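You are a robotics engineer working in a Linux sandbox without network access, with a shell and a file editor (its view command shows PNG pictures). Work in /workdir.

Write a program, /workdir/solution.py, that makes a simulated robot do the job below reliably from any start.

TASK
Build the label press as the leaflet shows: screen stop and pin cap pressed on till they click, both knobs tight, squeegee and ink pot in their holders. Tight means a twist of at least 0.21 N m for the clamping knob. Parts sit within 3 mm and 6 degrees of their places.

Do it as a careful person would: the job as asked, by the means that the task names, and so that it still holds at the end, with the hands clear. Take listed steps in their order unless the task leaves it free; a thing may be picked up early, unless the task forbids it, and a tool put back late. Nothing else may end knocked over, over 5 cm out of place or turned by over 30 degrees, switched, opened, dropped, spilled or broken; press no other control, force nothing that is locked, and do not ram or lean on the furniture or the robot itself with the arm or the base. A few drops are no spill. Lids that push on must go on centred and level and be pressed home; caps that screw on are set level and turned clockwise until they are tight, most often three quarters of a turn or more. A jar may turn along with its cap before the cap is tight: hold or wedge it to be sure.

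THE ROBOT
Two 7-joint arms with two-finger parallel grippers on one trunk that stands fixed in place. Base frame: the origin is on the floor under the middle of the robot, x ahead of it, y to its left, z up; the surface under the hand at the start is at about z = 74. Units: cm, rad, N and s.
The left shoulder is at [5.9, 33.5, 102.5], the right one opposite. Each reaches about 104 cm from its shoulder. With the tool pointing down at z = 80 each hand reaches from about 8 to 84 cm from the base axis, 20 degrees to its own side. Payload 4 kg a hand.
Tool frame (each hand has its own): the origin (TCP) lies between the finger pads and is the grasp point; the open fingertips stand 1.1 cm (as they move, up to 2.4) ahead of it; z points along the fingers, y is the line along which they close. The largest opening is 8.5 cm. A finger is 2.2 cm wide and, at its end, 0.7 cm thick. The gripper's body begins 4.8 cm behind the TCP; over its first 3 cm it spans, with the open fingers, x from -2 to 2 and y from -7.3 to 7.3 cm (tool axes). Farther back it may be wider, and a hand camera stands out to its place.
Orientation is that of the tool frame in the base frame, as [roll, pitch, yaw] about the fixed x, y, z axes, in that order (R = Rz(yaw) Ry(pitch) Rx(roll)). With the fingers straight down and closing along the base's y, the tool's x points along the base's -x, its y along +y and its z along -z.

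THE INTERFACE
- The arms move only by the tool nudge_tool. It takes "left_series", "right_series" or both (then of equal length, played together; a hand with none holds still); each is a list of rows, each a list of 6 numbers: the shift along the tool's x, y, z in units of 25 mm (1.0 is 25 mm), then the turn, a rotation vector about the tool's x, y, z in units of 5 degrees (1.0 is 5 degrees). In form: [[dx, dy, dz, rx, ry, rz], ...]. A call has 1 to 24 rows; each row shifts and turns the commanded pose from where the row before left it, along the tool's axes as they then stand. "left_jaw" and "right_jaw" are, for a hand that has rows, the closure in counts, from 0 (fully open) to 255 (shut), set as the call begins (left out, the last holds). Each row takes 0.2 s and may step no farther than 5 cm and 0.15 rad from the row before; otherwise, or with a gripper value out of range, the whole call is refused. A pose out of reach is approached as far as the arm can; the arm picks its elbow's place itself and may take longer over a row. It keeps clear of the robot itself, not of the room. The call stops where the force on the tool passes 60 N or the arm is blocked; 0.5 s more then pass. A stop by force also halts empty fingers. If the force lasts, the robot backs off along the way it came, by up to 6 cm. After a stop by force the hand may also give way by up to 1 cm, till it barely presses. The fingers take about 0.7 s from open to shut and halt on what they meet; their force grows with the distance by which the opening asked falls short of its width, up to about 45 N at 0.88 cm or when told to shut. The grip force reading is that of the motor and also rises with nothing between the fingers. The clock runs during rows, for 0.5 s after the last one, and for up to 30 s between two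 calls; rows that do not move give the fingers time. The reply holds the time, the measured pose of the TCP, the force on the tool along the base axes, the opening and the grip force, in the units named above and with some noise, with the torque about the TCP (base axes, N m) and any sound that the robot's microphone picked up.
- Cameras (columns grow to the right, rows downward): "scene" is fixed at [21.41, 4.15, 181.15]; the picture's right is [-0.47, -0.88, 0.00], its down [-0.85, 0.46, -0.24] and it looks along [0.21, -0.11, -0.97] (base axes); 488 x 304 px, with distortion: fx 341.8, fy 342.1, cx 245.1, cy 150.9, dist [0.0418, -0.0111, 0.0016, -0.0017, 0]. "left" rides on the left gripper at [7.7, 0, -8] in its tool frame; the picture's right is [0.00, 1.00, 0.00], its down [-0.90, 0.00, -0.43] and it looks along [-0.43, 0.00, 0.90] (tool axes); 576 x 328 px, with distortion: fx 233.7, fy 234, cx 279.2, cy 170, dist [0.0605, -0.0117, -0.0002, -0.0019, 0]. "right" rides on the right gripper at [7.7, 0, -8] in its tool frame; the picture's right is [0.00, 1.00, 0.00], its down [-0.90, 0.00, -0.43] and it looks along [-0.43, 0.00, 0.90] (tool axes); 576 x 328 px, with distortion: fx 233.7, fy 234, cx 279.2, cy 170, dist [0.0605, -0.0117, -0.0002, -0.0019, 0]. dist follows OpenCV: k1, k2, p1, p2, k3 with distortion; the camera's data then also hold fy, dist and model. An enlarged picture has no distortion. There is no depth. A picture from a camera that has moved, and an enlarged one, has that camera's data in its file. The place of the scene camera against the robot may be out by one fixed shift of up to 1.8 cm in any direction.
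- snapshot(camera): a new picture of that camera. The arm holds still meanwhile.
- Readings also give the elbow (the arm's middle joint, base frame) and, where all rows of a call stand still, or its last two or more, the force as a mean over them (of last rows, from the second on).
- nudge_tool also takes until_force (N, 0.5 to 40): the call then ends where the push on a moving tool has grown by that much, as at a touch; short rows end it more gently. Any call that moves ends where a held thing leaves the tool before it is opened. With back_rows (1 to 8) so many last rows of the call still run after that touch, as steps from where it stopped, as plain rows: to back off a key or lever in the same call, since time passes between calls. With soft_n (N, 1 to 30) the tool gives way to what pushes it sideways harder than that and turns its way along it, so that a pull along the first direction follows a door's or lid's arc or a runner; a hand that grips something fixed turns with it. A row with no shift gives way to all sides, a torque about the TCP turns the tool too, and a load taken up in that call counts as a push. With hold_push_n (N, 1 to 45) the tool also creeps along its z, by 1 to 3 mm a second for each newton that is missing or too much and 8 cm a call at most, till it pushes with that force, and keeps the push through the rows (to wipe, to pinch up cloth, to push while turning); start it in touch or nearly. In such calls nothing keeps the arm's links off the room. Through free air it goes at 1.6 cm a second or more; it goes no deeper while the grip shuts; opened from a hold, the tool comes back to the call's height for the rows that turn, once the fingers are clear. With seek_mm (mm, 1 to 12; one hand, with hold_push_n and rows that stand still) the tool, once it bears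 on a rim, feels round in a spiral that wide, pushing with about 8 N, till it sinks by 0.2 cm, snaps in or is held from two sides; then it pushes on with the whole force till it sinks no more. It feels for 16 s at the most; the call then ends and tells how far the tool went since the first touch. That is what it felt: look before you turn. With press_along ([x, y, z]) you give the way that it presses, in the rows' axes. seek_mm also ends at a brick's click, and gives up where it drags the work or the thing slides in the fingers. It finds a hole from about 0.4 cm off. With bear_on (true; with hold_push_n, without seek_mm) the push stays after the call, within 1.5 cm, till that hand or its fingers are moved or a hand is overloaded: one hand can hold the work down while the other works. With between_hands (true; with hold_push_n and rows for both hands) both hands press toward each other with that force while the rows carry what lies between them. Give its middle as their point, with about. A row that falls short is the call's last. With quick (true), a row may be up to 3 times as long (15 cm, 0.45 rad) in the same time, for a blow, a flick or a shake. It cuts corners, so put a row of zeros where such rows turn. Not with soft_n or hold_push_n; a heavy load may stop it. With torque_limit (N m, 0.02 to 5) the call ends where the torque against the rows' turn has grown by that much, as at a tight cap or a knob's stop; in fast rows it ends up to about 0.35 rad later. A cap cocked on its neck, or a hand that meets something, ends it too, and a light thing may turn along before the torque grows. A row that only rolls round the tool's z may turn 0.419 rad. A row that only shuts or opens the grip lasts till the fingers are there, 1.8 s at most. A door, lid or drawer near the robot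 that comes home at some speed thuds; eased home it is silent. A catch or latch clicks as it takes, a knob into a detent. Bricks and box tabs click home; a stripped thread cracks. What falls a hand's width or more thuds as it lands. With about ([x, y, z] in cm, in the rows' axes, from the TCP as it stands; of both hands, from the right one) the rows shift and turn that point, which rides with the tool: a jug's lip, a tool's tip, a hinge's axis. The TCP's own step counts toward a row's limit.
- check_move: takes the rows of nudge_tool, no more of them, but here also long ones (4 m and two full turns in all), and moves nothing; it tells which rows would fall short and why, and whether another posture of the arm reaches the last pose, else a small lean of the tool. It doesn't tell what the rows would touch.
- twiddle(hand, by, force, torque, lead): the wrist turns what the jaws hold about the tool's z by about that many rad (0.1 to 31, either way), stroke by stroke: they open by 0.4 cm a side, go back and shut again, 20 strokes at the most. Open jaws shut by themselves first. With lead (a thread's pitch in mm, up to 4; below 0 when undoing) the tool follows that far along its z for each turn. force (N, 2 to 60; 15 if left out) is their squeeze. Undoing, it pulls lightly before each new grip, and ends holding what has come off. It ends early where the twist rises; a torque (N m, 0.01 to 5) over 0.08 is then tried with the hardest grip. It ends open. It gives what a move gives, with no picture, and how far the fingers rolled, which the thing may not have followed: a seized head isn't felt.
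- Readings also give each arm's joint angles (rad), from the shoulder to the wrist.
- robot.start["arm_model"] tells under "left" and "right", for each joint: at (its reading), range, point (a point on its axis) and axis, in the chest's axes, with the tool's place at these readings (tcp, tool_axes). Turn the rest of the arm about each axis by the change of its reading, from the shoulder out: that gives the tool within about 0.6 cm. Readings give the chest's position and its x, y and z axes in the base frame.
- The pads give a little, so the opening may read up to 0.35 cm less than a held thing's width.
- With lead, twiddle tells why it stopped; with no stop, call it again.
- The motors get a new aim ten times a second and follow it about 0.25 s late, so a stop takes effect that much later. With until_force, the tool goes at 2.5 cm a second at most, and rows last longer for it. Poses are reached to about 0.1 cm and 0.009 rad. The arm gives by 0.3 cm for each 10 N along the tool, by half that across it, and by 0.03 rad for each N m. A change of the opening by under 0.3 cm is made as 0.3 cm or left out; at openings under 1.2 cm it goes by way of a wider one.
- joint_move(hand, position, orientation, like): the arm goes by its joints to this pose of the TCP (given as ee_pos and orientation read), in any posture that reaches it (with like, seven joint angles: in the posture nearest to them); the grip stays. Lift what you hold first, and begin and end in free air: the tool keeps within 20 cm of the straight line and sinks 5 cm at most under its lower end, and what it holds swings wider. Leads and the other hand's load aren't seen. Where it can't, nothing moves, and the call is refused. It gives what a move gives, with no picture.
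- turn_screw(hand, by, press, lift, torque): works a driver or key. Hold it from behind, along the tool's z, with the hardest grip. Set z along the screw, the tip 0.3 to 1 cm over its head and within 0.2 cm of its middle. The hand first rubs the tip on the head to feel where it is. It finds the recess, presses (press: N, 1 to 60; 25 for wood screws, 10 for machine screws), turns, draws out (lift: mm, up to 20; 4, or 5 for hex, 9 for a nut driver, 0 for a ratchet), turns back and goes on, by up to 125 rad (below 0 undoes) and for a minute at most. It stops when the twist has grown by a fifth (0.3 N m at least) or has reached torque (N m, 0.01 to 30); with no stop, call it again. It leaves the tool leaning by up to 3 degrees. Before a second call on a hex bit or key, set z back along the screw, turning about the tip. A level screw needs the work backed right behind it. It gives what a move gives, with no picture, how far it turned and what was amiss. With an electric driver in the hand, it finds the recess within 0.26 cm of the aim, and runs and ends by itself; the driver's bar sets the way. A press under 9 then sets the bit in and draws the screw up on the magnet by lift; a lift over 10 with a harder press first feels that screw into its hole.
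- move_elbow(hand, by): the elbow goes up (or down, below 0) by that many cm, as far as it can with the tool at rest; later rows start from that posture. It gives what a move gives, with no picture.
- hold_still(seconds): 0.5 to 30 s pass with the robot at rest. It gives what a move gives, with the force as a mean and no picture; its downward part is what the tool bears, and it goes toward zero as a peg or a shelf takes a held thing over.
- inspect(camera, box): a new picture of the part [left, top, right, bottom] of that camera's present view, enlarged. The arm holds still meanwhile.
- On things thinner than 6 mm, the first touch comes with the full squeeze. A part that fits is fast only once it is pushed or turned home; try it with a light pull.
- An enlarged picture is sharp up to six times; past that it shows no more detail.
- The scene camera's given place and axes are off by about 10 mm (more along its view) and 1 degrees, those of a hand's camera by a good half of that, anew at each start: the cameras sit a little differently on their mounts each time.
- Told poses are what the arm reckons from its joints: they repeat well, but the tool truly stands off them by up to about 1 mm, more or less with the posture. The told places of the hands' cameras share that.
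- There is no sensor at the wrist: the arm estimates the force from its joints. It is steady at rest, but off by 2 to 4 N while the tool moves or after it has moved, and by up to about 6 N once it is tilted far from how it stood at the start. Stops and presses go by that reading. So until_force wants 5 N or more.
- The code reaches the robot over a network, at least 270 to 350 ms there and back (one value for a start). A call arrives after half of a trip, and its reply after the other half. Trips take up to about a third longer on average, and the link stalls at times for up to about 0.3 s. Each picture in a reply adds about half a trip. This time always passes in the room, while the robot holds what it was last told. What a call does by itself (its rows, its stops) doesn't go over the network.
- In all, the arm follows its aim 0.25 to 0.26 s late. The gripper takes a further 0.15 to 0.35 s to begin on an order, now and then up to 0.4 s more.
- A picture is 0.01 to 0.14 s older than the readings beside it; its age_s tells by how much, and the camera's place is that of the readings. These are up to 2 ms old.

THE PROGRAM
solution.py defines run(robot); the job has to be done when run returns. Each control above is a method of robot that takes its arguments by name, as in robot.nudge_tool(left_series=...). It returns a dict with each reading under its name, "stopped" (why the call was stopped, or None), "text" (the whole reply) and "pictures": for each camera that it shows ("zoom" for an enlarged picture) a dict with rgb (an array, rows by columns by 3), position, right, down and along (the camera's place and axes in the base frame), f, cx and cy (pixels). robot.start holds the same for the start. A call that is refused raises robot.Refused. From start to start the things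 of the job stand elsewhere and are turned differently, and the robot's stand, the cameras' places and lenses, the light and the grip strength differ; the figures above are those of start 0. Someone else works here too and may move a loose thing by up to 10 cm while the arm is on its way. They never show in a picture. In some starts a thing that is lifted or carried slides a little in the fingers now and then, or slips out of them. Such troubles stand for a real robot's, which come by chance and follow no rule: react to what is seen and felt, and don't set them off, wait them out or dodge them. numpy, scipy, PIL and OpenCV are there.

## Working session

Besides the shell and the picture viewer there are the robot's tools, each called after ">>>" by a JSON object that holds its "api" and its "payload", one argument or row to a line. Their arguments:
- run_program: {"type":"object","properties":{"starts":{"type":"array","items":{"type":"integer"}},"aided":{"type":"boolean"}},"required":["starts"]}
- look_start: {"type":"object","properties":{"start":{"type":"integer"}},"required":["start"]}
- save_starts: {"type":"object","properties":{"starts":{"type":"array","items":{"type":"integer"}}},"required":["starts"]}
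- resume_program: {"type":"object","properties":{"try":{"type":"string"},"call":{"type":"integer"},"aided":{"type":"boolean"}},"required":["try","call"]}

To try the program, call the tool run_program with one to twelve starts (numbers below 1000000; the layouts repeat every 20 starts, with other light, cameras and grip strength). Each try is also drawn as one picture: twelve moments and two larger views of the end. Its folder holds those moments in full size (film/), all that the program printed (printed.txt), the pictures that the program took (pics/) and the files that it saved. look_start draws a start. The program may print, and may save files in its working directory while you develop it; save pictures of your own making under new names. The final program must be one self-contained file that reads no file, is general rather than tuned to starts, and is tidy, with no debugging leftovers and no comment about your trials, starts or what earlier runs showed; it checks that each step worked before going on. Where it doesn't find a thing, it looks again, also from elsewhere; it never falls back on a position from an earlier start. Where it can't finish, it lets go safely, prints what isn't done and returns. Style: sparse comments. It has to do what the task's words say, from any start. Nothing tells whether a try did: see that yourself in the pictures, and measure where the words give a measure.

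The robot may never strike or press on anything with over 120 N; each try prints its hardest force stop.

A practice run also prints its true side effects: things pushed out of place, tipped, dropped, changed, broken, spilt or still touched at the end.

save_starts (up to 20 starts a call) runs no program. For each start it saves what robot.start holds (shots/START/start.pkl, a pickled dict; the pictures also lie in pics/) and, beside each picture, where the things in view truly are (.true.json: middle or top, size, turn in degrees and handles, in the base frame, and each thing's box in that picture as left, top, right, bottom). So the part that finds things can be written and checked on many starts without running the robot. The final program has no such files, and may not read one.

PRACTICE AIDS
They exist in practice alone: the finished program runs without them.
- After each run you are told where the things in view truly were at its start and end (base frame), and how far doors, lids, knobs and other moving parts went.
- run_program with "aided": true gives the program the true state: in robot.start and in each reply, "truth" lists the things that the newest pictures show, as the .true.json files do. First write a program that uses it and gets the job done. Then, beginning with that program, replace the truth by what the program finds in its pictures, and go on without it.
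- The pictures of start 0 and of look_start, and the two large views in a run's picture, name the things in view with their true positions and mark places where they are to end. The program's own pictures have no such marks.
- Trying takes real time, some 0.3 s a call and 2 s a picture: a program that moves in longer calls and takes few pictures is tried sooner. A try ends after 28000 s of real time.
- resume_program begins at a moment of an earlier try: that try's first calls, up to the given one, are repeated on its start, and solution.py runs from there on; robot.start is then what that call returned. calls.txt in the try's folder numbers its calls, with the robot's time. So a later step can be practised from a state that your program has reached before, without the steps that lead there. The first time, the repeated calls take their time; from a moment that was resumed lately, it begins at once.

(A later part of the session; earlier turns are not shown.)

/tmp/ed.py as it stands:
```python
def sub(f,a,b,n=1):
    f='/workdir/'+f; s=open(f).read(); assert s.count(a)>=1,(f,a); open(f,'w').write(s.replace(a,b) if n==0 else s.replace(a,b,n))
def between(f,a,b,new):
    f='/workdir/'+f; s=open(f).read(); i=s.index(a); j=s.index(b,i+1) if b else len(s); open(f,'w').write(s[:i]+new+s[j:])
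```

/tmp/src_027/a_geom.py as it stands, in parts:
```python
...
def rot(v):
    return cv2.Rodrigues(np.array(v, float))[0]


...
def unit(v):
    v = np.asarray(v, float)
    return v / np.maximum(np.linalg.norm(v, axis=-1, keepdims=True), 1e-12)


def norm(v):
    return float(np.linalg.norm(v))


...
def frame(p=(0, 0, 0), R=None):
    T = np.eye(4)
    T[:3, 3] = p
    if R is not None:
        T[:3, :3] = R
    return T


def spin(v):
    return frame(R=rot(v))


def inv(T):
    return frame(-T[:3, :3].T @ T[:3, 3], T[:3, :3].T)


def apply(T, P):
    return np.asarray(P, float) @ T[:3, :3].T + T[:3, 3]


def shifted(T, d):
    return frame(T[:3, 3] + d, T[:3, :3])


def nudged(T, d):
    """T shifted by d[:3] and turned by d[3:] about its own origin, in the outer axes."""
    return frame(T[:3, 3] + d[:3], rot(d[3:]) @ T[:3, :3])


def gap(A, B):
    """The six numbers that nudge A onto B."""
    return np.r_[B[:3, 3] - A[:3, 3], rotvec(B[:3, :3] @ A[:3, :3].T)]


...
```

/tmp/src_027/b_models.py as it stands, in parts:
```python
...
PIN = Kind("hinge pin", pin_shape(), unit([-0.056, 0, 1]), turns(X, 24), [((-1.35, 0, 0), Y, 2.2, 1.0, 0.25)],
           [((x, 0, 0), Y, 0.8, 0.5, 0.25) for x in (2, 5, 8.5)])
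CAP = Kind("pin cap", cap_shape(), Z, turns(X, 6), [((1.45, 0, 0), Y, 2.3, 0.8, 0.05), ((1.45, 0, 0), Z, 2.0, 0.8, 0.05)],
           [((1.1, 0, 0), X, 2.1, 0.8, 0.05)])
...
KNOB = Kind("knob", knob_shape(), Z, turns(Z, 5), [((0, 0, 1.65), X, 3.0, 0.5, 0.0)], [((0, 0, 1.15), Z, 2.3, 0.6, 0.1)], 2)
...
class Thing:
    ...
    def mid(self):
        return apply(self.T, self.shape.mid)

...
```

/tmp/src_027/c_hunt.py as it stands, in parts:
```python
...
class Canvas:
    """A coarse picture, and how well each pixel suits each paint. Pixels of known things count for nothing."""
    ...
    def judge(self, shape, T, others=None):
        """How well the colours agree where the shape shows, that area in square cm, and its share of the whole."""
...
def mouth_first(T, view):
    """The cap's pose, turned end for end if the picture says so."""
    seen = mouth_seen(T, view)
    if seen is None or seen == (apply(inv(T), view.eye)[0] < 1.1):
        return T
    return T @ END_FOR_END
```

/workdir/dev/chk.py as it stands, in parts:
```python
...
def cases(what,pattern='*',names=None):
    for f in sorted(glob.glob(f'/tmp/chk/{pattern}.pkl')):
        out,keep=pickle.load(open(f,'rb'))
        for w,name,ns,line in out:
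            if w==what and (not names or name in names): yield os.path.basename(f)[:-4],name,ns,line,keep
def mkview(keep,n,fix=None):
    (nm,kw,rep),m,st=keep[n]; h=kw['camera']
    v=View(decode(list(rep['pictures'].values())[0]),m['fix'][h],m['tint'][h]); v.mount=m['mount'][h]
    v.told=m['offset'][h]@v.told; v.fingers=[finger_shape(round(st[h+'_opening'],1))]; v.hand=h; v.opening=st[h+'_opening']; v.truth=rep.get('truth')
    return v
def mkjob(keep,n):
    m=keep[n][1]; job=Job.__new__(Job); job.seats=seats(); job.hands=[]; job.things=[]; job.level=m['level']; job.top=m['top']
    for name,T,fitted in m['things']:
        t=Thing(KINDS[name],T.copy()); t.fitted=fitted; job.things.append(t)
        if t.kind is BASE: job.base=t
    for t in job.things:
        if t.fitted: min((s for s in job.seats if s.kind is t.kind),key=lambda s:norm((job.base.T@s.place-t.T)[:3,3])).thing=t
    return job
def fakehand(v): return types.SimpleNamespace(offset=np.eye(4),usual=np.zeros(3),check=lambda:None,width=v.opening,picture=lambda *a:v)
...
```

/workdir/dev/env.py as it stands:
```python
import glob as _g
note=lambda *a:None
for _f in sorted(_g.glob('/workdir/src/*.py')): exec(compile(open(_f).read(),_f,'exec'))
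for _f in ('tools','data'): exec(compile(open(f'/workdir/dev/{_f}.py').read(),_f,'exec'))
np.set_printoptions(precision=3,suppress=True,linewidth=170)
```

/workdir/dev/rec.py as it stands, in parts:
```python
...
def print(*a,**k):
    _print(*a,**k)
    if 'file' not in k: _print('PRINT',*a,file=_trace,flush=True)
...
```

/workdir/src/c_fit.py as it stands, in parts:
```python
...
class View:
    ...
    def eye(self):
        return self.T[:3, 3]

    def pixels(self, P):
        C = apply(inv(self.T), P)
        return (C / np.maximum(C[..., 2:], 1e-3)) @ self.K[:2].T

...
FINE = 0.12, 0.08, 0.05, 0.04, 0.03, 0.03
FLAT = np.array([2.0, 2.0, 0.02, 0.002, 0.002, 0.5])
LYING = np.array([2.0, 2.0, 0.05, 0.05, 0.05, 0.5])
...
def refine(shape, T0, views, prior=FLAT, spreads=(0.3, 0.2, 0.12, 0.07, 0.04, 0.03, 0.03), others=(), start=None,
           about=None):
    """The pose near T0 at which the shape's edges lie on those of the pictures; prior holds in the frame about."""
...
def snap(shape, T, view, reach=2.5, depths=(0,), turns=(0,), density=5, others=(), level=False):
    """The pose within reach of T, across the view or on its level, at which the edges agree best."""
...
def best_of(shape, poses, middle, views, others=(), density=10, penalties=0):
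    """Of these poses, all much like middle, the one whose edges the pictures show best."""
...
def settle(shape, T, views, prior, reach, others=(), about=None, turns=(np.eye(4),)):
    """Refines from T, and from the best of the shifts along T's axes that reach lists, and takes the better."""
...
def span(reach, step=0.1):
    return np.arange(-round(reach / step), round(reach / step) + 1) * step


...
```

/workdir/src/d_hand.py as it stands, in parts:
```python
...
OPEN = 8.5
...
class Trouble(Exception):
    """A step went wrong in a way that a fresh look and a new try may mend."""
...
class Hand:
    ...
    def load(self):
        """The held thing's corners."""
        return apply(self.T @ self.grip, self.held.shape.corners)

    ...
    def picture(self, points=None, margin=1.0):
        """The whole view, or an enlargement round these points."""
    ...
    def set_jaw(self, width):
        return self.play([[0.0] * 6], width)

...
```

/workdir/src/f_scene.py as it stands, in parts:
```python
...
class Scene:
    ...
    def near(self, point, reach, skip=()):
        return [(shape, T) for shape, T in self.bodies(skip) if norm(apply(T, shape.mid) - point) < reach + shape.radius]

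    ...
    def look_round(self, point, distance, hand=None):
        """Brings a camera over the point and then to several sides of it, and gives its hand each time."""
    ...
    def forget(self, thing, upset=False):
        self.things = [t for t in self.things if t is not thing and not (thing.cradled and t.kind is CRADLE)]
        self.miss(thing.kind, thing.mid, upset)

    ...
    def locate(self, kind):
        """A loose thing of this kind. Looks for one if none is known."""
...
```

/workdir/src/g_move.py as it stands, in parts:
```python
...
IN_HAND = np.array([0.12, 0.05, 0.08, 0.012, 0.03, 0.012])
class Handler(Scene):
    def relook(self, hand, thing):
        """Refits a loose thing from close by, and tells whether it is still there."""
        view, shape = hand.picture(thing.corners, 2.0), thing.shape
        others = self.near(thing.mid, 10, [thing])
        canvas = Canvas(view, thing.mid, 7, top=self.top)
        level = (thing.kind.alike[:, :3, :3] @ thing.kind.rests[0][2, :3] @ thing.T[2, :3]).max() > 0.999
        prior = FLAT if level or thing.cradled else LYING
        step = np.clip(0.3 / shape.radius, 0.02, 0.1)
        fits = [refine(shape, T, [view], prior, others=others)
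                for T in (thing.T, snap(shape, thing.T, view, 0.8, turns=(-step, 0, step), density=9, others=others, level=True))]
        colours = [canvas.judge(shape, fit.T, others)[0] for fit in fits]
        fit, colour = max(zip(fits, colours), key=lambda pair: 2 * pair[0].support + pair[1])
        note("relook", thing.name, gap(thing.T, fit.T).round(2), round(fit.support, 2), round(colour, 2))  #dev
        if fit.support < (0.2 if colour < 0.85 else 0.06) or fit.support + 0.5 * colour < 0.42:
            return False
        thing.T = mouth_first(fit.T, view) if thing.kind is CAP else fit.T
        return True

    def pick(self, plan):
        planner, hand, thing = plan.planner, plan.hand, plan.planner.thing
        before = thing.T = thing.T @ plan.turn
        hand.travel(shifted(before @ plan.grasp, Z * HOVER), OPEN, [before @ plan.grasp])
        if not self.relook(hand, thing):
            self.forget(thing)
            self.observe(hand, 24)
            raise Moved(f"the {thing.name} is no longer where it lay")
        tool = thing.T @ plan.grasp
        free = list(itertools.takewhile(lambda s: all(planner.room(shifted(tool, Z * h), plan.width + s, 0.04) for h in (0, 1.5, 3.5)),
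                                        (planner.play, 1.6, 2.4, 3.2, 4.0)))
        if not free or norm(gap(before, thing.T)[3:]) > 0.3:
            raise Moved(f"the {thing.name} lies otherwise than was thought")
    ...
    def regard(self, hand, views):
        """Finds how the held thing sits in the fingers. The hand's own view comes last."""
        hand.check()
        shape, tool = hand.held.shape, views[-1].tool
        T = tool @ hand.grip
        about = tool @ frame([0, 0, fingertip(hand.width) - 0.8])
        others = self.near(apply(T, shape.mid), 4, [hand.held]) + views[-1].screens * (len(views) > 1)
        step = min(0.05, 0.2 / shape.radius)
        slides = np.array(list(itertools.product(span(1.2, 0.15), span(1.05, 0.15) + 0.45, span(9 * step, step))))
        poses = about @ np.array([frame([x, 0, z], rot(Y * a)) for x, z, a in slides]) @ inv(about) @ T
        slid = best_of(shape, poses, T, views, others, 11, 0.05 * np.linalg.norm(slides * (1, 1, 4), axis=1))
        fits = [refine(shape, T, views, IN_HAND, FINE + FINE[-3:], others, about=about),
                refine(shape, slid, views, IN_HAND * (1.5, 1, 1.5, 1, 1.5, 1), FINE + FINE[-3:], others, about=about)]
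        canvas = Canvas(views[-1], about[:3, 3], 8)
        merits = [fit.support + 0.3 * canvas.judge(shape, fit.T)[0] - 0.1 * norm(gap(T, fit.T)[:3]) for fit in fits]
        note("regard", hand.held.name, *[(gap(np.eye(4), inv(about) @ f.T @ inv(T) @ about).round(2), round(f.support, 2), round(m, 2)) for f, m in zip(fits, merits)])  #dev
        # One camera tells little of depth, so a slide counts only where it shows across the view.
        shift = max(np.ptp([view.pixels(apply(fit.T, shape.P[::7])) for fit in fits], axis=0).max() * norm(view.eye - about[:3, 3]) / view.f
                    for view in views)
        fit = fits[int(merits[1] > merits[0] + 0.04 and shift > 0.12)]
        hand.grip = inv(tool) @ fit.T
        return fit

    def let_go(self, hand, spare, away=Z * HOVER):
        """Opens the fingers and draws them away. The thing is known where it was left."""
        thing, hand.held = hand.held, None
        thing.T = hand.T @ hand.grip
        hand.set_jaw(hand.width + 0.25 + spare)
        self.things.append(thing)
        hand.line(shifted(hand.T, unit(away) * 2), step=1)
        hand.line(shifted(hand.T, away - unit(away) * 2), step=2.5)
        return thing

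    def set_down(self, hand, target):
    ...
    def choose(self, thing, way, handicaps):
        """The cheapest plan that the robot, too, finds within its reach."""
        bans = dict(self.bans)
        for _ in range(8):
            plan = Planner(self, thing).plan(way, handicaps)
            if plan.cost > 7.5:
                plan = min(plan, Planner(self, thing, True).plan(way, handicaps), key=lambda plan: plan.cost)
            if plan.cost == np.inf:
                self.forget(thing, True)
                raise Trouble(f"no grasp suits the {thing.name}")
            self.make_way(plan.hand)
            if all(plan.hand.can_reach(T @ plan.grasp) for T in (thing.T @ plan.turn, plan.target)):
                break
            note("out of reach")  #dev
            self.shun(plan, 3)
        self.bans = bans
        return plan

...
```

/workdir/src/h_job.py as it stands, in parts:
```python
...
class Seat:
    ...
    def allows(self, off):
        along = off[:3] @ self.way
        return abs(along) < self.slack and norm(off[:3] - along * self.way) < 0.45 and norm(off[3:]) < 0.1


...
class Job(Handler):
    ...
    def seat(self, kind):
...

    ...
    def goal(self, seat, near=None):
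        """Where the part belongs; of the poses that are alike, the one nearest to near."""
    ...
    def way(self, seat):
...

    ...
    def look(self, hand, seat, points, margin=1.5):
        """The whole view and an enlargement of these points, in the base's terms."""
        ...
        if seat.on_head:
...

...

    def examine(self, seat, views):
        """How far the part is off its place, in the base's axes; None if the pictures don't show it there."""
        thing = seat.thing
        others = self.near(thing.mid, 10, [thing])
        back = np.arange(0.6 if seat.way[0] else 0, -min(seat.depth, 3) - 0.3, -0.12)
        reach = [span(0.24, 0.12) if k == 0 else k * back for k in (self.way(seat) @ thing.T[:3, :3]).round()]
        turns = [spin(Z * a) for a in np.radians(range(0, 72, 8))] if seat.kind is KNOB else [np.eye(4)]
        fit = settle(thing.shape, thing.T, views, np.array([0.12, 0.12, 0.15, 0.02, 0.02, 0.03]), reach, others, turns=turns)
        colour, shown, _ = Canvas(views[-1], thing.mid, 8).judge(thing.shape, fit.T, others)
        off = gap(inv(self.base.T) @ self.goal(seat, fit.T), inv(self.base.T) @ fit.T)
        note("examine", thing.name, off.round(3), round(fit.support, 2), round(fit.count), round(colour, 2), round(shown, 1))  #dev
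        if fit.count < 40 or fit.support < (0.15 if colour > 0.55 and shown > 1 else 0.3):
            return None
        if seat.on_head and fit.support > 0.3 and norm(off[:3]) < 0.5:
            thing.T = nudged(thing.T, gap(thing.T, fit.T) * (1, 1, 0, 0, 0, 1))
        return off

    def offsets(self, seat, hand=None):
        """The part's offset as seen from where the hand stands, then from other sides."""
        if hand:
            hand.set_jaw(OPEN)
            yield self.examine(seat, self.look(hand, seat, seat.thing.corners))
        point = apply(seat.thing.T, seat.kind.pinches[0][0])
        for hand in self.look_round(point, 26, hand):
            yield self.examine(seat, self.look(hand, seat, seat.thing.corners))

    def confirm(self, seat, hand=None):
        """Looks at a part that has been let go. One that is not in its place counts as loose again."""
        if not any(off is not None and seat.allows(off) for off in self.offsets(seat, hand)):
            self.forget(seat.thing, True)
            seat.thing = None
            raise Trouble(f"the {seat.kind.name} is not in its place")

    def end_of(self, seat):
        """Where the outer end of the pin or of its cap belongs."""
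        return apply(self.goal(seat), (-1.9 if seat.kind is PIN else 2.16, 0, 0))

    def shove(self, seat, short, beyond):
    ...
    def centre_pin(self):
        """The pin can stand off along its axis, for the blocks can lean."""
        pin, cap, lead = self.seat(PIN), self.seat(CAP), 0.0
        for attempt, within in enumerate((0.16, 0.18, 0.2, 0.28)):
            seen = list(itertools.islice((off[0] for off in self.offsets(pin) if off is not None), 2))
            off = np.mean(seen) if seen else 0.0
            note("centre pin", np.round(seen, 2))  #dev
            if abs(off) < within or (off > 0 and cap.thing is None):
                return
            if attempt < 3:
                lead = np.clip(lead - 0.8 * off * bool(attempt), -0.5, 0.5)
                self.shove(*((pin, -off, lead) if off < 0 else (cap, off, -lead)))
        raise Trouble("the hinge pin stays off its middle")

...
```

```bash
cd /workdir && cat > /tmp/e3.py <<'EOF'
exec(open('/tmp/ed.py').read())
f='src/h_job.py'
between(f,'''    def examine(self, seat, views):''','''    def end_of(''','''    def examine(self, seat, views):
        """How far the part is off its place, in the base's axes, and how much the pictures speak for that or against it."""
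        thing = seat.thing
        back = np.arange(0.6 if seat.way[0] else 0, -min(seat.depth, 3) - 0.3, -0.12)
        reach = [span(0.24, 0.12) if k == 0 else k * back for k in (self.way(seat) @ thing.T[:3, :3]).round()]
        turns = [spin(Z * a) for a in np.radians(range(0, 72, 8))] if seat.kind is KNOB else [np.eye(4)]
        fit = settle(thing.shape, thing.T, views, np.array([0.12, 0.12, 0.15, 0.02, 0.02, 0.03]), reach,
                     self.near(thing.mid, 10, [thing]), turns=turns)
        off = gap(inv(self.base.T) @ self.goal(seat, fit.T), inv(self.base.T) @ fit.T)
        note("examine", thing.name, off.round(3), round(fit.support, 2), round(fit.count), round(fit.weakest, 2), 0)  #dev
        proof = (fit.weakest - 0.25) * (fit.count > 40)
        if seat.on_head and proof > 0.05 and norm(off[:3]) < 0.5:
            thing.T = nudged(thing.T, gap(thing.T, fit.T) * (1, 1, 0, 0, 0, 1))
        return off, proof

    def offsets(self, seat, hand=None):
        """Examines the part from where the hand stands, then from other sides."""
        if hand:
            hand.set_jaw(OPEN)
            yield self.examine(seat, self.look(hand, seat, seat.thing.corners))
        point = apply(seat.thing.T, seat.kind.pinches[0][0])
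        for hand in self.look_round(point, 26, hand):
            yield self.examine(seat, self.look(hand, seat, seat.thing.corners))

    def confirm(self, seat, hand=None):
        """Looks at a part that has been let go till the case is clear. One that is not in its place counts as loose again."""
        total = 0.0
        for off, proof in self.offsets(seat, hand):
            total += proof if seat.allows(off) else -min(abs(proof), 0.15)
            if not -0.35 < total < 0.1:
                break
        if total <= 0:
            self.forget(seat.thing, True)
            seat.thing = None
            raise Trouble(f"the {seat.kind.name} is not in its place")

''')
sub(f,'(off[0] for off in self.offsets(pin) if off is not None)','(off[0] for off, proof in self.offsets(pin) if proof > 0)')
f='src/g_move.py'
between(f,'''    def relook(self, hand, thing):''','''    def pick(''','''    def relook(self, hand, thing):
        """Refits a loose thing from close by, and tells whether it is still there."""
        view, shape = hand.picture(thing.corners, 2.0), thing.shape
        others = self.near(thing.mid, 10, [thing])
        canvas = Canvas(view, thing.mid, 7, top=self.top)
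        level = (thing.kind.alike[:, :3, :3] @ thing.kind.rests[0][2, :3] @ thing.T[2, :3]).max() > 0.999
        prior = FLAT if level or thing.cradled else LYING
        step = np.clip(0.3 / shape.radius, 0.02, 0.1)
        starts = [snap(shape, thing.T, view, reach, turns=(-step, 0, step), density=9, others=others, level=True) for reach in (0.8, 3.5)]
        fits = [refine(shape, T, [view], prior, others=others) for T in (thing.T, *starts)]
        colours = [canvas.judge(shape, fit.T, others)[0] for fit in fits]
        fit, colour = max(zip(fits, colours), key=lambda pair: pair[0].support + pair[0].weakest + pair[1] - 0.3 * (pair[0] is fits[2]))
        note("relook", thing.name, gap(thing.T, fit.T).round(2), round(fit.support, 2), round(colour, 2), round(fit.weakest, 2))  #dev
        if fit.support < (0.2 if colour < 0.85 else 0.06) or fit.weakest + 0.5 * colour < 0.42:
            return False
        thing.T = mouth_first(fit.T, view) if thing.kind is CAP else fit.T
        return True

''')
between(f,'''        slides = np.array(list(''','''    def let_go(''','''        fits = [refine(shape, T, views, IN_HAND, FINE + FINE[-3:], others, about=about)]
        for across, along, turns in ((1.2, 1.05, span(9 * step, step)), (min(shape.radius, 4), 1.5, span(8 * step, 2 * step))):
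            slides = np.array(list(itertools.product(span(across, 0.15), span(along, 0.15) + along - 0.6, turns)))
            poses = about @ np.array([frame([x, 0, z], rot(Y * a)) for x, z, a in slides]) @ inv(about) @ T
            slid = best_of(shape, poses, T, views, others, 11, np.minimum(0.05 * np.linalg.norm(slides * (1, 1, 4), axis=1), 0.09))
            fits.append(refine(shape, slid, views, IN_HAND * (1.5, 1, 1.5, 1, 1.5, 1), FINE + FINE[-3:], others, about=about))
        canvas = Canvas(views[-1], about[:3, 3], 8)
        merits = [(fit.support + fit.weakest) / 2 + 0.3 * canvas.judge(shape, fit.T)[0] - 0.1 * min(norm(gap(T, fit.T)[:3]), 1.6) for fit in fits]
        note("regard", hand.held.name, *[(gap(np.eye(4), inv(about) @ f.T @ inv(T) @ about).round(2), round(f.support, 2), round(m, 2)) for f, m in zip(fits, merits)])  #dev
        best = 1 + int(merits[2] > merits[1] + 0.04)
        # One camera tells little of depth, so a slide counts only where it shows across the view.
        shift = max(np.ptp([view.pixels(apply(fits[k].T, shape.P[::7])) for k in (0, best)], axis=0).max() * norm(view.eye - about[:3, 3]) / view.f
                    for view in views)
        fit = fits[best if merits[best] > merits[0] + 0.04 and shift > 0.12 else 0]
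        hand.grip = inv(tool) @ fit.T
        return fit

''')
EOF
python3 /tmp/e3.py
cat > /tmp/t2.py <<'EOF'
exec(open('dev/chk.py').read())
old={}; exec(open('/tmp/src_027/g_move.py').read(),globals().copy(),old)
Old=old['Handler']
rng=np.random.default_rng(0); rows=[]; got=[]
note=lambda *a:got.append(a)
for run,name,ns,line,keep in cases('relook',sys.argv[1]):
    job=mkjob(keep,ns[-1]); v=mkview(keep,ns[-1]); hand=fakehand(v)
    thing=min((t for t in job.things if t.name==name and not t.fitted),key=lambda t:norm(v.pixels(t.mid)-(v.w/2,v.h/2)))
    thing.cradled=thing.kind is PIN and thing.mid[2]>job.level+2
    T=thing.T.copy(); ok0=Old.relook(job,hand,thing); T0=thing.T; r=[]
    long=T[:3,:3]@np.eye(3)[np.ptp(thing.shape.corners,axis=0).argmax()]*(1,1,0); a=rng.uniform(0,7)
    for d in (np.zeros(3),unit(long+1e-3*X)*rng.choice([-1,1])*rng.uniform(1,3.3),np.array([math.cos(a),math.sin(a),0])*rng.uniform(1,7)):
        thing.T=shifted(T,d); ok=job.relook(hand,thing); r.append((ok,norm(thing.mid-apply(T0,thing.shape.mid)),*got[-1][-3:],norm(d)))
    rows.append((run,name,ns[-1],ok0,np.array(r)))
pickle.dump(rows,open('/tmp/t2_%s.pkl'%sys.argv[2],'wb'))
EOF
cat > /tmp/t2r.py <<'EOF'
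import pickle,glob,numpy as np,collections
np.set_printoptions(precision=2,suppress=True,linewidth=170)
rows=sum((pickle.load(open(f,'rb')) for f in glob.glob('/tmp/t2_*.pkl')),[])
for name in dict.fromkeys(r[1] for r in rows):
    A=np.array([r[4] for r in rows if r[1]==name and r[3]]); N=A[:,1:].reshape(-1,6); P=A[:,0]
    print('%-12s %3d weak %s | shifted: right %d refused %d wrong %d'%(name,len(A),np.percentile(P[:,4],(0,5,50)),((N[:,0]>0)&(N[:,1]<0.25)).sum(),(N[:,0]==0).sum(),((N[:,0]>0)&(N[:,1]>=0.25)).sum()),N[(N[:,0]>0)&(N[:,1]>=0.25)][:3,1:].tolist() and N[(N[:,0]>0)&(N[:,1]>=0.25)][:3,1:].ravel())
for r in rows:
    if r[3]!=r[4][0,0] or r[4][0,1]>0.12: print(r[:4],r[4][0])
EOF
export OMP_NUM_THREADS=1; time (python3 /tmp/t2.py '028*' a & python3 /tmp/t2.py '02[67]*' b; wait); python3 /tmp/t2r.py
```

```text
screen stop   49 weak [0.08 0.16 0.5 ] | shifted: right 56 refused 26 wrong 16 [0.34 0.26 0.68 0.13 2.41 0.26 0.33 0.72 0.29 1.73 8.65 0.5  0.93 0.16 5.94]
platen post   38 weak [0.2  0.22 0.41] | shifted: right 49 refused 22 wrong 5 [0.79 0.22 0.64 0.16 3.57 0.28 0.28 0.61 0.18 2.57 0.27 0.65 0.73 0.25 4.35]
platen        36 weak [0.51 0.55 0.8 ] | shifted: right 31 refused 20 wrong 21 [2.23 0.53 0.61 0.15 3.15 1.45 0.56 0.7  0.16 2.55 2.   0.53 0.65 0.13 2.98]
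hinge block   74 weak [0.4  0.47 0.58] | shifted: right 108 refused 36 wrong 4 [0.35 0.25 0.76 0.15 2.45 0.41 0.37 0.76 0.13 4.25 0.51 0.4  0.76 0.16 5.14]
press head    36 weak [0.26 0.31 0.47] | shifted: right 51 refused 17 wrong 4 [0.55 0.22 0.77 0.09 5.64 0.41 0.21 0.73 0.15 3.01 0.73 0.25 0.69 0.11 4.64]
hinge pin     34 weak [0.25 0.3  0.35] | shifted: right 13 refused 30 wrong 25 [0.41 0.43 0.82 0.2  3.21 0.5  0.22 0.69 0.1  3.22 0.71 0.4  0.64 0.21 1.88]
pin cap       46 weak [-0.52  0.36  0.54] | shifted: right 72 refused 20 wrong 0 []
screen        37 weak [0.2  0.35 0.61] | shifted: right 35 refused 25 wrong 14 [1.57 0.59 0.6  0.42 1.83 1.7  0.5  0.55 0.32 2.33 1.66 0.42 0.58 0.26 2.15]
clamp bar     57 weak [0.29 0.52 0.62] | shifted: right 64 refused 13 wrong 37 [0.53 0.57 0.79 0.23 2.66 0.53 0.57 0.77 0.23 4.15 2.17 0.54 0.59 0.2  2.99]
knob          75 weak [0.52 0.56 0.61] | shifted: right 118 refused 31 wrong 1 [0.92 0.31 0.43 0.26 4.38]
ink pot       36 weak [0.41 0.44 0.51] | shifted: right 56 refused 15 wrong 1 [0.31 0.12 0.86 0.08 4.34]
squeegee      43 weak [0.33 0.36 0.54] | shifted: right 58 refused 24 wrong 4 [0.91 0.26 0.47 0.23 4.39 0.26 0.31 0.82 0.06 4.46 0.72 0.45 0.36 0.29 2.3 ]
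('028_start313', 'clamp bar', 582, True) [1.   2.22 0.88 0.96 0.73 0.  ]
('026_start209', 'platen post', 184, True) [0.   0.18 0.49 0.07 0.38 0.  ]
('027_start211', 'screen stop', 166, True) [0.   0.5  0.41 0.61 0.08 0.  ]
real	1m31.760s
user	2m19.668s
sys	0m0.494s
```

```bash
cd /workdir && cat > /tmp/e4.py <<'EOF'
exec(open('/tmp/ed.py').read())
f='src/g_move.py'
between(f,'''    def relook(self, hand, thing):''','''    def pick(''','''    def relook(self, hand, thing, wary):
        """Refits a loose thing from close by, and tells whether it is still there. A wary look wants to see its ends, too."""
        view, shape = hand.picture(thing.corners, 2.0), thing.shape
        others = self.near(thing.mid, 10, [thing])
        canvas = Canvas(view, thing.mid, 7, top=self.top)
        level = (thing.kind.alike[:, :3, :3] @ thing.kind.rests[0][2, :3] @ thing.T[2, :3]).max() > 0.999
        prior = FLAT if level or thing.cradled else LYING
        turns = span(1, 1) * np.clip(0.3 / shape.radius, 0.02, 0.1)
        around = np.array([frame(thing.mid + (x, y, 0), rot(Z * a)) for x, y, a in itertools.product(span(3.6, 0.15), span(3.6, 0.15), turns)])
        starts = (thing.T, snap(shape, thing.T, view, 0.8, turns=turns, density=9, others=others, level=True),
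                  best_of(shape, around @ shifted(thing.T, -thing.mid), thing.T, [view], others, 8))
        fits = [refine(shape, T, [view], prior, others=others) for T in starts]
        colours = [canvas.judge(shape, fit.T, others)[0] for fit in fits]
        k = np.argmax([fit.support + fit.weakest + colour - far for fit, colour, far in zip(fits, colours, (0, 0, 0.25))])
        fit, colour = fits[k], colours[k]
        note("relook", thing.name, gap(thing.T, fit.T).round(2), round(fit.support, 2), round(colour, 2), round(fit.weakest, 2))  #dev
        if (fit.support < (0.2 if colour < 0.85 else 0.06) or fit.support + 0.5 * colour < 0.42
                or (wary and fit.weakest < min(0.3, 0.6 * fit.support))):
            return False
        thing.T = mouth_first(fit.T, view) if thing.kind is CAP else fit.T
        return True

''')
sub(f,'def pick(self, plan):','def pick(self, plan, wary):')
sub(f,'if not self.relook(hand, thing):','if not self.relook(hand, thing, wary):')
sub(f,'''        for _ in range(8):
            plan = self.choose(self.locate(kind), way, handicaps)
            try:
                self.pick(plan)
                if plan.final:
                    return plan
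                self.set_down(plan.hand, plan.target)
            except Moved as trouble:
                print(trouble)
''','''        wary = True
        for _ in range(8):
            plan = self.choose(self.locate(kind), way, handicaps)
            try:
                self.pick(plan, wary)
                if plan.final:
                    return plan
                self.set_down(plan.hand, plan.target)
                wary = True
            except Moved as trouble:
                print(trouble)
                wary = False
''')
EOF
python3 /tmp/e4.py; sed -i 's/job.relook(hand,thing); r.append((ok,norm(thing.mid-apply(T0,thing.shape.mid)),\*got\[-1\]\[-3:\]/job.relook(hand,thing,True); r.append((ok,norm(thing.mid-apply(T0,thing.shape.mid)),*[g for g in got if g[0]=="relook"][-1][-3:]/' /tmp/t2.py
export OMP_NUM_THREADS=1; time (python3 /tmp/t2.py '028*' a & python3 /tmp/t2.py '02[67]*' b; wait); python3 /tmp/t2r.py
```

```text
screen stop   49 weak [0.08 0.16 0.5 ] | shifted: right 65 refused 26 wrong 7 [0.27 0.26 0.61 0.19 1.9  7.94 0.82 0.15 0.77 6.78 3.12 0.38 0.08 0.31 5.67]
platen post   38 weak [0.2  0.22 0.41] | shifted: right 54 refused 21 wrong 1 [1.63 0.26 0.42 0.17 5.3 ]
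platen        36 weak [0.51 0.55 0.8 ] | shifted: right 53 refused 19 wrong 0 []
hinge block   74 weak [0.4  0.47 0.58] | shifted: right 117 refused 30 wrong 1 [0.59 0.28 0.71 0.2  4.37]
press head    36 weak [0.26 0.31 0.47] | shifted: right 47 refused 25 wrong 0 []
hinge pin     34 weak [0.25 0.3  0.35] | shifted: right 44 refused 18 wrong 6 [0.94 0.25 0.38 0.19 4.45 2.65 0.39 0.35 0.34 2.74 5.75 0.23 0.4  0.18 6.77]
pin cap       46 weak [0.35 0.39 0.49] | shifted: right 71 refused 21 wrong 0 []
screen        37 weak [0.2  0.35 0.61] | shifted: right 56 refused 11 wrong 7 [3.23 0.34 0.33 0.25 6.77 1.58 0.41 0.55 0.29 5.67 1.57 0.47 0.58 0.29 4.04]
clamp bar     57 weak [0.29 0.52 0.62] | shifted: right 83 refused 23 wrong 8 [6.02 0.47 0.35 0.35 6.89 6.02 0.44 0.33 0.32 5.46 6.02 0.43 0.29 0.28 6.11]
knob          75 weak [0.52 0.56 0.61] | shifted: right 116 refused 33 wrong 1 [0.93 0.27 0.42 0.22 4.38]
ink pot       36 weak [0.41 0.44 0.51] | shifted: right 57 refused 15 wrong 0 []
squeegee      43 weak [0.33 0.36 0.54] | shifted: right 66 refused 18 wrong 2 [0.4  0.31 0.57 0.19 4.51 1.62 0.46 0.4  0.31 4.46]
('028_start302', 'platen post', 232, True) [0.   0.2  0.53 0.71 0.25 0.  ]
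('028_start303', 'hinge pin', 334, True) [0.   0.06 0.49 0.82 0.25 0.  ]
('028_start306', 'screen stop', 170, True) [1.   0.18 0.64 0.84 0.55 0.  ]
('028_start306', 'platen post', 203, True) [0.   0.11 0.51 0.9  0.2  0.  ]
('028_start313', 'clamp bar', 558, True) [0.   0.62 0.56 0.8  0.29 0.  ]
('028_start313', 'clamp bar', 582, True) [1.   2.22 0.88 0.96 0.73 0.  ]
('028_start316', 'press head', 293, True) [0.   0.06 0.44 0.79 0.26 0.  ]
('026_start201', 'platen post', 209, True) [0.   0.3  0.42 0.68 0.22 0.  ]
('026_start202', 'hinge pin', 325, True) [0.   0.13 0.48 0.86 0.28 0.  ]
('027_start211', 'screen stop', 166, True) [0.   0.5  0.41 0.61 0.08 0.  ]
('027_start213', 'screen stop', 388, True) [0.   1.02 0.54 0.82 0.18 0.  ]
('027_start213', 'screen stop', 418, True) [0.   0.89 0.44 0.78 0.2  0.  ]
('027_start213', 'screen stop', 591, True) [0.   0.63 0.41 0.6  0.23 0.  ]
('027_start213', 'screen stop', 751, True) [0.   1.02 0.43 0.83 0.15 0.  ]
('027_start213', 'screen stop', 782, True) [0.   0.19 0.28 0.69 0.13 0.  ]
('027_start213', 'screen stop', 958, True) [0.   0.43 0.45 0.69 0.19 0.  ]
('027_start218', 'press head', 301, True) [0.   0.05 0.54 0.84 0.3  0.  ]
('027_start225', 'screen', 595, True) [0.   0.74 0.46 0.72 0.2  0.  ]
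real	5m21.729s
user	7m30.511s
sys	0m31.643s
```

```bash
cd /workdir && ls && wc -l src/*.py && cat build.sh res.sh && cat dev/chk.py
```

```text
__pycache__
build.sh
dev
mont.py
pics
res.sh
runs
seg.sh
shots
solution.py
src
start0
tr.sh
view
   200 src/a_geom.py
   217 src/b_models.py
   256 src/c_fit.py
   365 src/c_hunt.py
   385 src/d_hand.py
   148 src/e_plan.py
   342 src/f_scene.py
   172 src/g_move.py
   550 src/h_job.py
  2635 total
#!/bin/bash
# build.sh dev [extra files] | final
cd /workdir
if [ "$1" = final ]; then cat src/*.py | grep -v '#dev$' > solution.py
else shift; cat src/*.py "$@" dev/rec.py > solution.py; fi
python3 -m py_compile solution.py && wc -l solution.py
#!/bin/bash
# res.sh [extra files]: resumes from whichever saved state fits robot.start
cd /workdir; echo "RESUME=True" > /tmp/resume.py; ./build.sh dev /tmp/resume.py "$@"
exec(open('dev/env.py').read())
import types,os,collections
def cases(what,pattern='*',names=None):
    for f in sorted(glob.glob(f'/tmp/chk/{pattern}.pkl')):
        out,keep=pickle.load(open(f,'rb'))
        for w,name,ns,line in out:
            if w==what and (not names or name in names): yield os.path.basename(f)[:-4],name,ns,line,keep
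def mkview(keep,n,fix=None):
    (nm,kw,rep),m,st=keep[n]; h=kw['camera']
    v=View(decode(list(rep['pictures'].values())[0]),m['fix'][h],m['tint'][h]); v.mount=m['mount'][h]
    v.told=m['offset'][h]@v.told; v.fingers=[finger_shape(round(st[h+'_opening'],1))]; v.hand=h; v.opening=st[h+'_opening']; v.truth=rep.get('truth')
    return v
def mkjob(keep,n):
    m=keep[n][1]; job=Job.__new__(Job); job.seats=seats(); job.hands=[]; job.things=[]; job.level=m['level']; job.top=m['top']
    for name,T,fitted in m['things']:
        t=Thing(KINDS[name],T.copy()); t.fitted=fitted; job.things.append(t)
        if t.kind is BASE: job.base=t
    for t in job.things:
        if t.fitted: min((s for s in job.seats if s.kind is t.kind),key=lambda s:norm((job.base.T@s.place-t.T)[:3,3])).thing=t
    return job
def fakehand(v): return types.SimpleNamespace(offset=np.eye(4),usual=np.zeros(3),check=lambda:None,width=v.opening,picture=lambda *a:v)
def registered(keep,name,ns):
    job=mkjob(keep,ns[-1]); views=[mkview(keep,n) for n in ns]; hand=fakehand(views[-1])
    v=views[-1]; mid=np.array([v.w/2,v.h/2])
    seat=min((s for s in job.seats if s.thing and s.kind.name==name),key=lambda s:norm(v.pixels(s.thing.mid)-mid))
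    job.register(hand,views)
    if seat.on_head: job.follow_head(views)
    return job,seat,views
```

```bash
cd /workdir && cat src/g_move.py
```

```text
# ---------------------------------------------------------------- taking things and setting them down

IN_HAND = np.array([0.12, 0.05, 0.08, 0.012, 0.03, 0.012])


class Handler(Scene):
    def relook(self, hand, thing, wary):
        """Refits a loose thing from close by, and tells whether it is still there. A wary look wants to see its ends, too."""
        view, shape = hand.picture(thing.corners, 2.0), thing.shape
        others = self.near(thing.mid, 10, [thing])
        canvas = Canvas(view, thing.mid, 7, top=self.top)
        level = (thing.kind.alike[:, :3, :3] @ thing.kind.rests[0][2, :3] @ thing.T[2, :3]).max() > 0.999
        prior = FLAT if level or thing.cradled else LYING
        turns = span(1, 1) * np.clip(0.3 / shape.radius, 0.02, 0.1)
        around = np.array([frame(thing.mid + (x, y, 0), rot(Z * a)) for x, y, a in itertools.product(span(3.6, 0.15), span(3.6, 0.15), turns)])
        starts = (thing.T, snap(shape, thing.T, view, 0.8, turns=turns, density=9, others=others, level=True),
                  best_of(shape, around @ shifted(thing.T, -thing.mid), thing.T, [view], others, 8))
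        fits = [refine(shape, T, [view], prior, others=others) for T in starts]
        colours = [canvas.judge(shape, fit.T, others)[0] for fit in fits]
        k = np.argmax([fit.support + fit.weakest + colour - far for fit, colour, far in zip(fits, colours, (0, 0, 0.25))])
        fit, colour = fits[k], colours[k]
        note("relook", thing.name, gap(thing.T, fit.T).round(2), round(fit.support, 2), round(colour, 2), round(fit.weakest, 2))  #dev
        if (fit.support < (0.2 if colour < 0.85 else 0.06) or fit.support + 0.5 * colour < 0.42
                or (wary and fit.weakest < min(0.3, 0.6 * fit.support))):
            return False
        thing.T = mouth_first(fit.T, view) if thing.kind is CAP else fit.T
        return True

    def pick(self, plan, wary):
        planner, hand, thing = plan.planner, plan.hand, plan.planner.thing
        before = thing.T = thing.T @ plan.turn
        hand.travel(shifted(before @ plan.grasp, Z * HOVER), OPEN, [before @ plan.grasp])
        if not self.relook(hand, thing, wary):
            self.forget(thing)
            self.observe(hand, 24)
            raise Moved(f"the {thing.name} is no longer where it lay")
        tool = thing.T @ plan.grasp
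        free = list(itertools.takewhile(lambda s: all(planner.room(shifted(tool, Z * h), plan.width + s, 0.04) for h in (0, 1.5, 3.5)),
                                        (planner.play, 1.6, 2.4, 3.2, 4.0)))
        if not free or norm(gap(before, thing.T)[3:]) > 0.3:
            raise Moved(f"the {thing.name} lies otherwise than was thought")
        jaw = plan.width + max(planner.play, 0.6 * free[-1])
        hand.check(hand.line(shifted(tool, Z * (thing.corners[:, 2].max() + 4 - tool[2, 3])), jaw=jaw, rest=2))
        reply = hand.line(tool, until_force=9)
        if reply["stopped"] or not hand.at(tool, 0.35):
            hand.line(shifted(hand.T, Z * HOVER))
            raise Trouble(f"the fingers met something on their way to the {thing.name}")
        hand.set_jaw(0)
        if not -0.65 < hand.opening - plan.width < 0.35:
            hand.set_jaw(jaw)
            hand.line(shifted(hand.T, Z * HOVER))
            self.forget(thing, True)
            raise Trouble(f"the fingers missed the {thing.name}")
        self.things.remove(thing)
        hand.held, hand.grip, hand.width, thing.cradled = thing, inv(plan.grasp), hand.opening, False
        hand.check(hand.line(shifted(hand.T, Z * 2), step=1))
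        hand.check(hand.line(shifted(hand.T, Z * (HOVER - 2)), step=2.5))
        self.regard(hand, [hand.picture(hand.load, 1.0)])

    def regard(self, hand, views):
        """Finds how the held thing sits in the fingers. The hand's own view comes last."""
        hand.check()
        shape, tool = hand.held.shape, views[-1].tool
        T = tool @ hand.grip
        about = tool @ frame([0, 0, fingertip(hand.width) - 0.8])
        others = self.near(apply(T, shape.mid), 4, [hand.held]) + views[-1].screens * (len(views) > 1)
        step = min(0.05, 0.2 / shape.radius)
        fits = [refine(shape, T, views, IN_HAND, FINE + FINE[-3:], others, about=about)]
        for across, along, turns in ((1.2, 1.05, span(9 * step, step)), (min(shape.radius, 4), 1.5, span(8 * step, 2 * step))):
            slides = np.array(list(itertools.product(span(across, 0.15), span(along, 0.15) + along - 0.6, turns)))
            poses = about @ np.array([frame([x, 0, z], rot(Y * a)) for x, z, a in slides]) @ inv(about) @ T
            slid = best_of(shape, poses, T, views, others, 11, np.minimum(0.05 * np.linalg.norm(slides * (1, 1, 4), axis=1), 0.09))
            fits.append(refine(shape, slid, views, IN_HAND * (1.5, 1, 1.5, 1, 1.5, 1), FINE + FINE[-3:], others, about=about))
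        canvas = Canvas(views[-1], about[:3, 3], 8)
        merits = [(fit.support + fit.weakest) / 2 + 0.3 * canvas.judge(shape, fit.T)[0] - 0.1 * min(norm(gap(T, fit.T)[:3]), 1.6) for fit in fits]
        note("regard", hand.held.name, *[(gap(np.eye(4), inv(about) @ f.T @ inv(T) @ about).round(2), round(f.support, 2), round(m, 2)) for f, m in zip(fits, merits)])  #dev
        best = 1 + int(merits[2] > merits[1] + 0.04)
        # One camera tells little of depth, so a slide counts only where it shows across the view.
        shift = max(np.ptp([view.pixels(apply(fits[k].T, shape.P[::7])) for k in (0, best)], axis=0).max() * norm(view.eye - about[:3, 3]) / view.f
                    for view in views)
        fit = fits[best if merits[best] > merits[0] + 0.04 and shift > 0.12 else 0]
        hand.grip = inv(tool) @ fit.T
        return fit

    def let_go(self, hand, spare, away=Z * HOVER):
        """Opens the fingers and draws them away. The thing is known where it was left."""
        thing, hand.held = hand.held, None
        thing.T = hand.T @ hand.grip
        hand.set_jaw(hand.width + 0.25 + spare)
        self.things.append(thing)
        hand.line(shifted(hand.T, unit(away) * 2), step=1)
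        hand.line(shifted(hand.T, away - unit(away) * 2), step=2.5)
        return thing

    def set_down(self, hand, target):
        tool = target @ inv(hand.grip)
        hand.travel(shifted(tool, Z * 3), then=[tool])
        self.regard(hand, [hand.picture(hand.load, 1.0)])
        tool = target @ inv(hand.grip)
        hand.check(hand.line(shifted(tool, Z * 1.0), step=2))
        hand.push(shifted(tool, -Z * 0.15), 6)
        thing = self.let_go(hand, 0.9)
        thing.T = frame([*thing.T[:2, 3], target[2, 3]], target[:3, :3])

    def choose(self, thing, way, handicaps):
        """The cheapest plan that the robot, too, finds within its reach."""
        bans = dict(self.bans)
        for _ in range(8):
            plan = Planner(self, thing).plan(way, handicaps)
            if plan.cost > 7.5:
                plan = min(plan, Planner(self, thing, True).plan(way, handicaps), key=lambda plan: plan.cost)
            if plan.cost == np.inf:
                self.forget(thing, True)
                raise Trouble(f"no grasp suits the {thing.name}")
            self.make_way(plan.hand)
            if all(plan.hand.can_reach(T @ plan.grasp) for T in (thing.T @ plan.turn, plan.target)):
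                break
            note("out of reach")  #dev
            self.shun(plan, 3)
        self.bans = bans
        return plan

    def fetch(self, kind, way, handicaps):
        """Takes a part, regripping it on the table where need be, so that it can go along the way."""
        wary = True
        for _ in range(8):
            plan = self.choose(self.locate(kind), way, handicaps)
            try:
                self.pick(plan, wary)
                if plan.final:
                    return plan
                self.set_down(plan.hand, plan.target)
                wary = True
            except Moved as trouble:
                print(trouble)
                wary = False
            except Trouble:
                self.shun(plan)
                raise
        raise Trouble(f"the {kind.name} could not be taken")

    def shun(self, plan, weight=1):
        """Makes this hand, and most of all the grasps near this one, less welcome from now on."""
        kind, hand, j = plan.key
        G = grasps_of(kind)[0]
        for k, near in enumerate(np.trace(G[:, :3, :3] @ G[j, :3, :3].T, axis1=1, axis2=2) > 2.85):
            self.bans[kind, hand, k] = self.bans.get((kind, hand, k), 0) + weight * (1.8 if near else 0.3)

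    def unload(self, hand):
        """Leaves the hand empty and clear of the work."""
        if hand.held and abs(hand.opening - hand.width) < 0.45:
            hand.line(shifted(hand.T, Z * 4), step=1, until_force=15)
            planner = Planner(self, hand.held)
            hand.held.T = hand.T @ hand.grip
            for target in planner.refuges(hand)[:3]:
                try:
                    return self.set_down(hand, target)
                except Dropped:
                    break
                except Trouble:
                    continue
            else:
                rise = self.level + 10 - hand.load[:, 2].min()
                poses = [shifted(hand.T, (*(spot - hand.load.mean(0)[:2]), rise)) for spot in self.free_spots(hand.held)]
                self.view_from(hand, poses, np.zeros(len(poses)))
                hand.push(shifted(hand.T, -Z * (hand.load[:, 2].min() - self.level)), 6)
                self.forget(self.let_go(hand, 0.9), True)
        if hand.held:
            self.miss(hand.held.kind, hand.load.mean(0), True)
            hand.held = None
```

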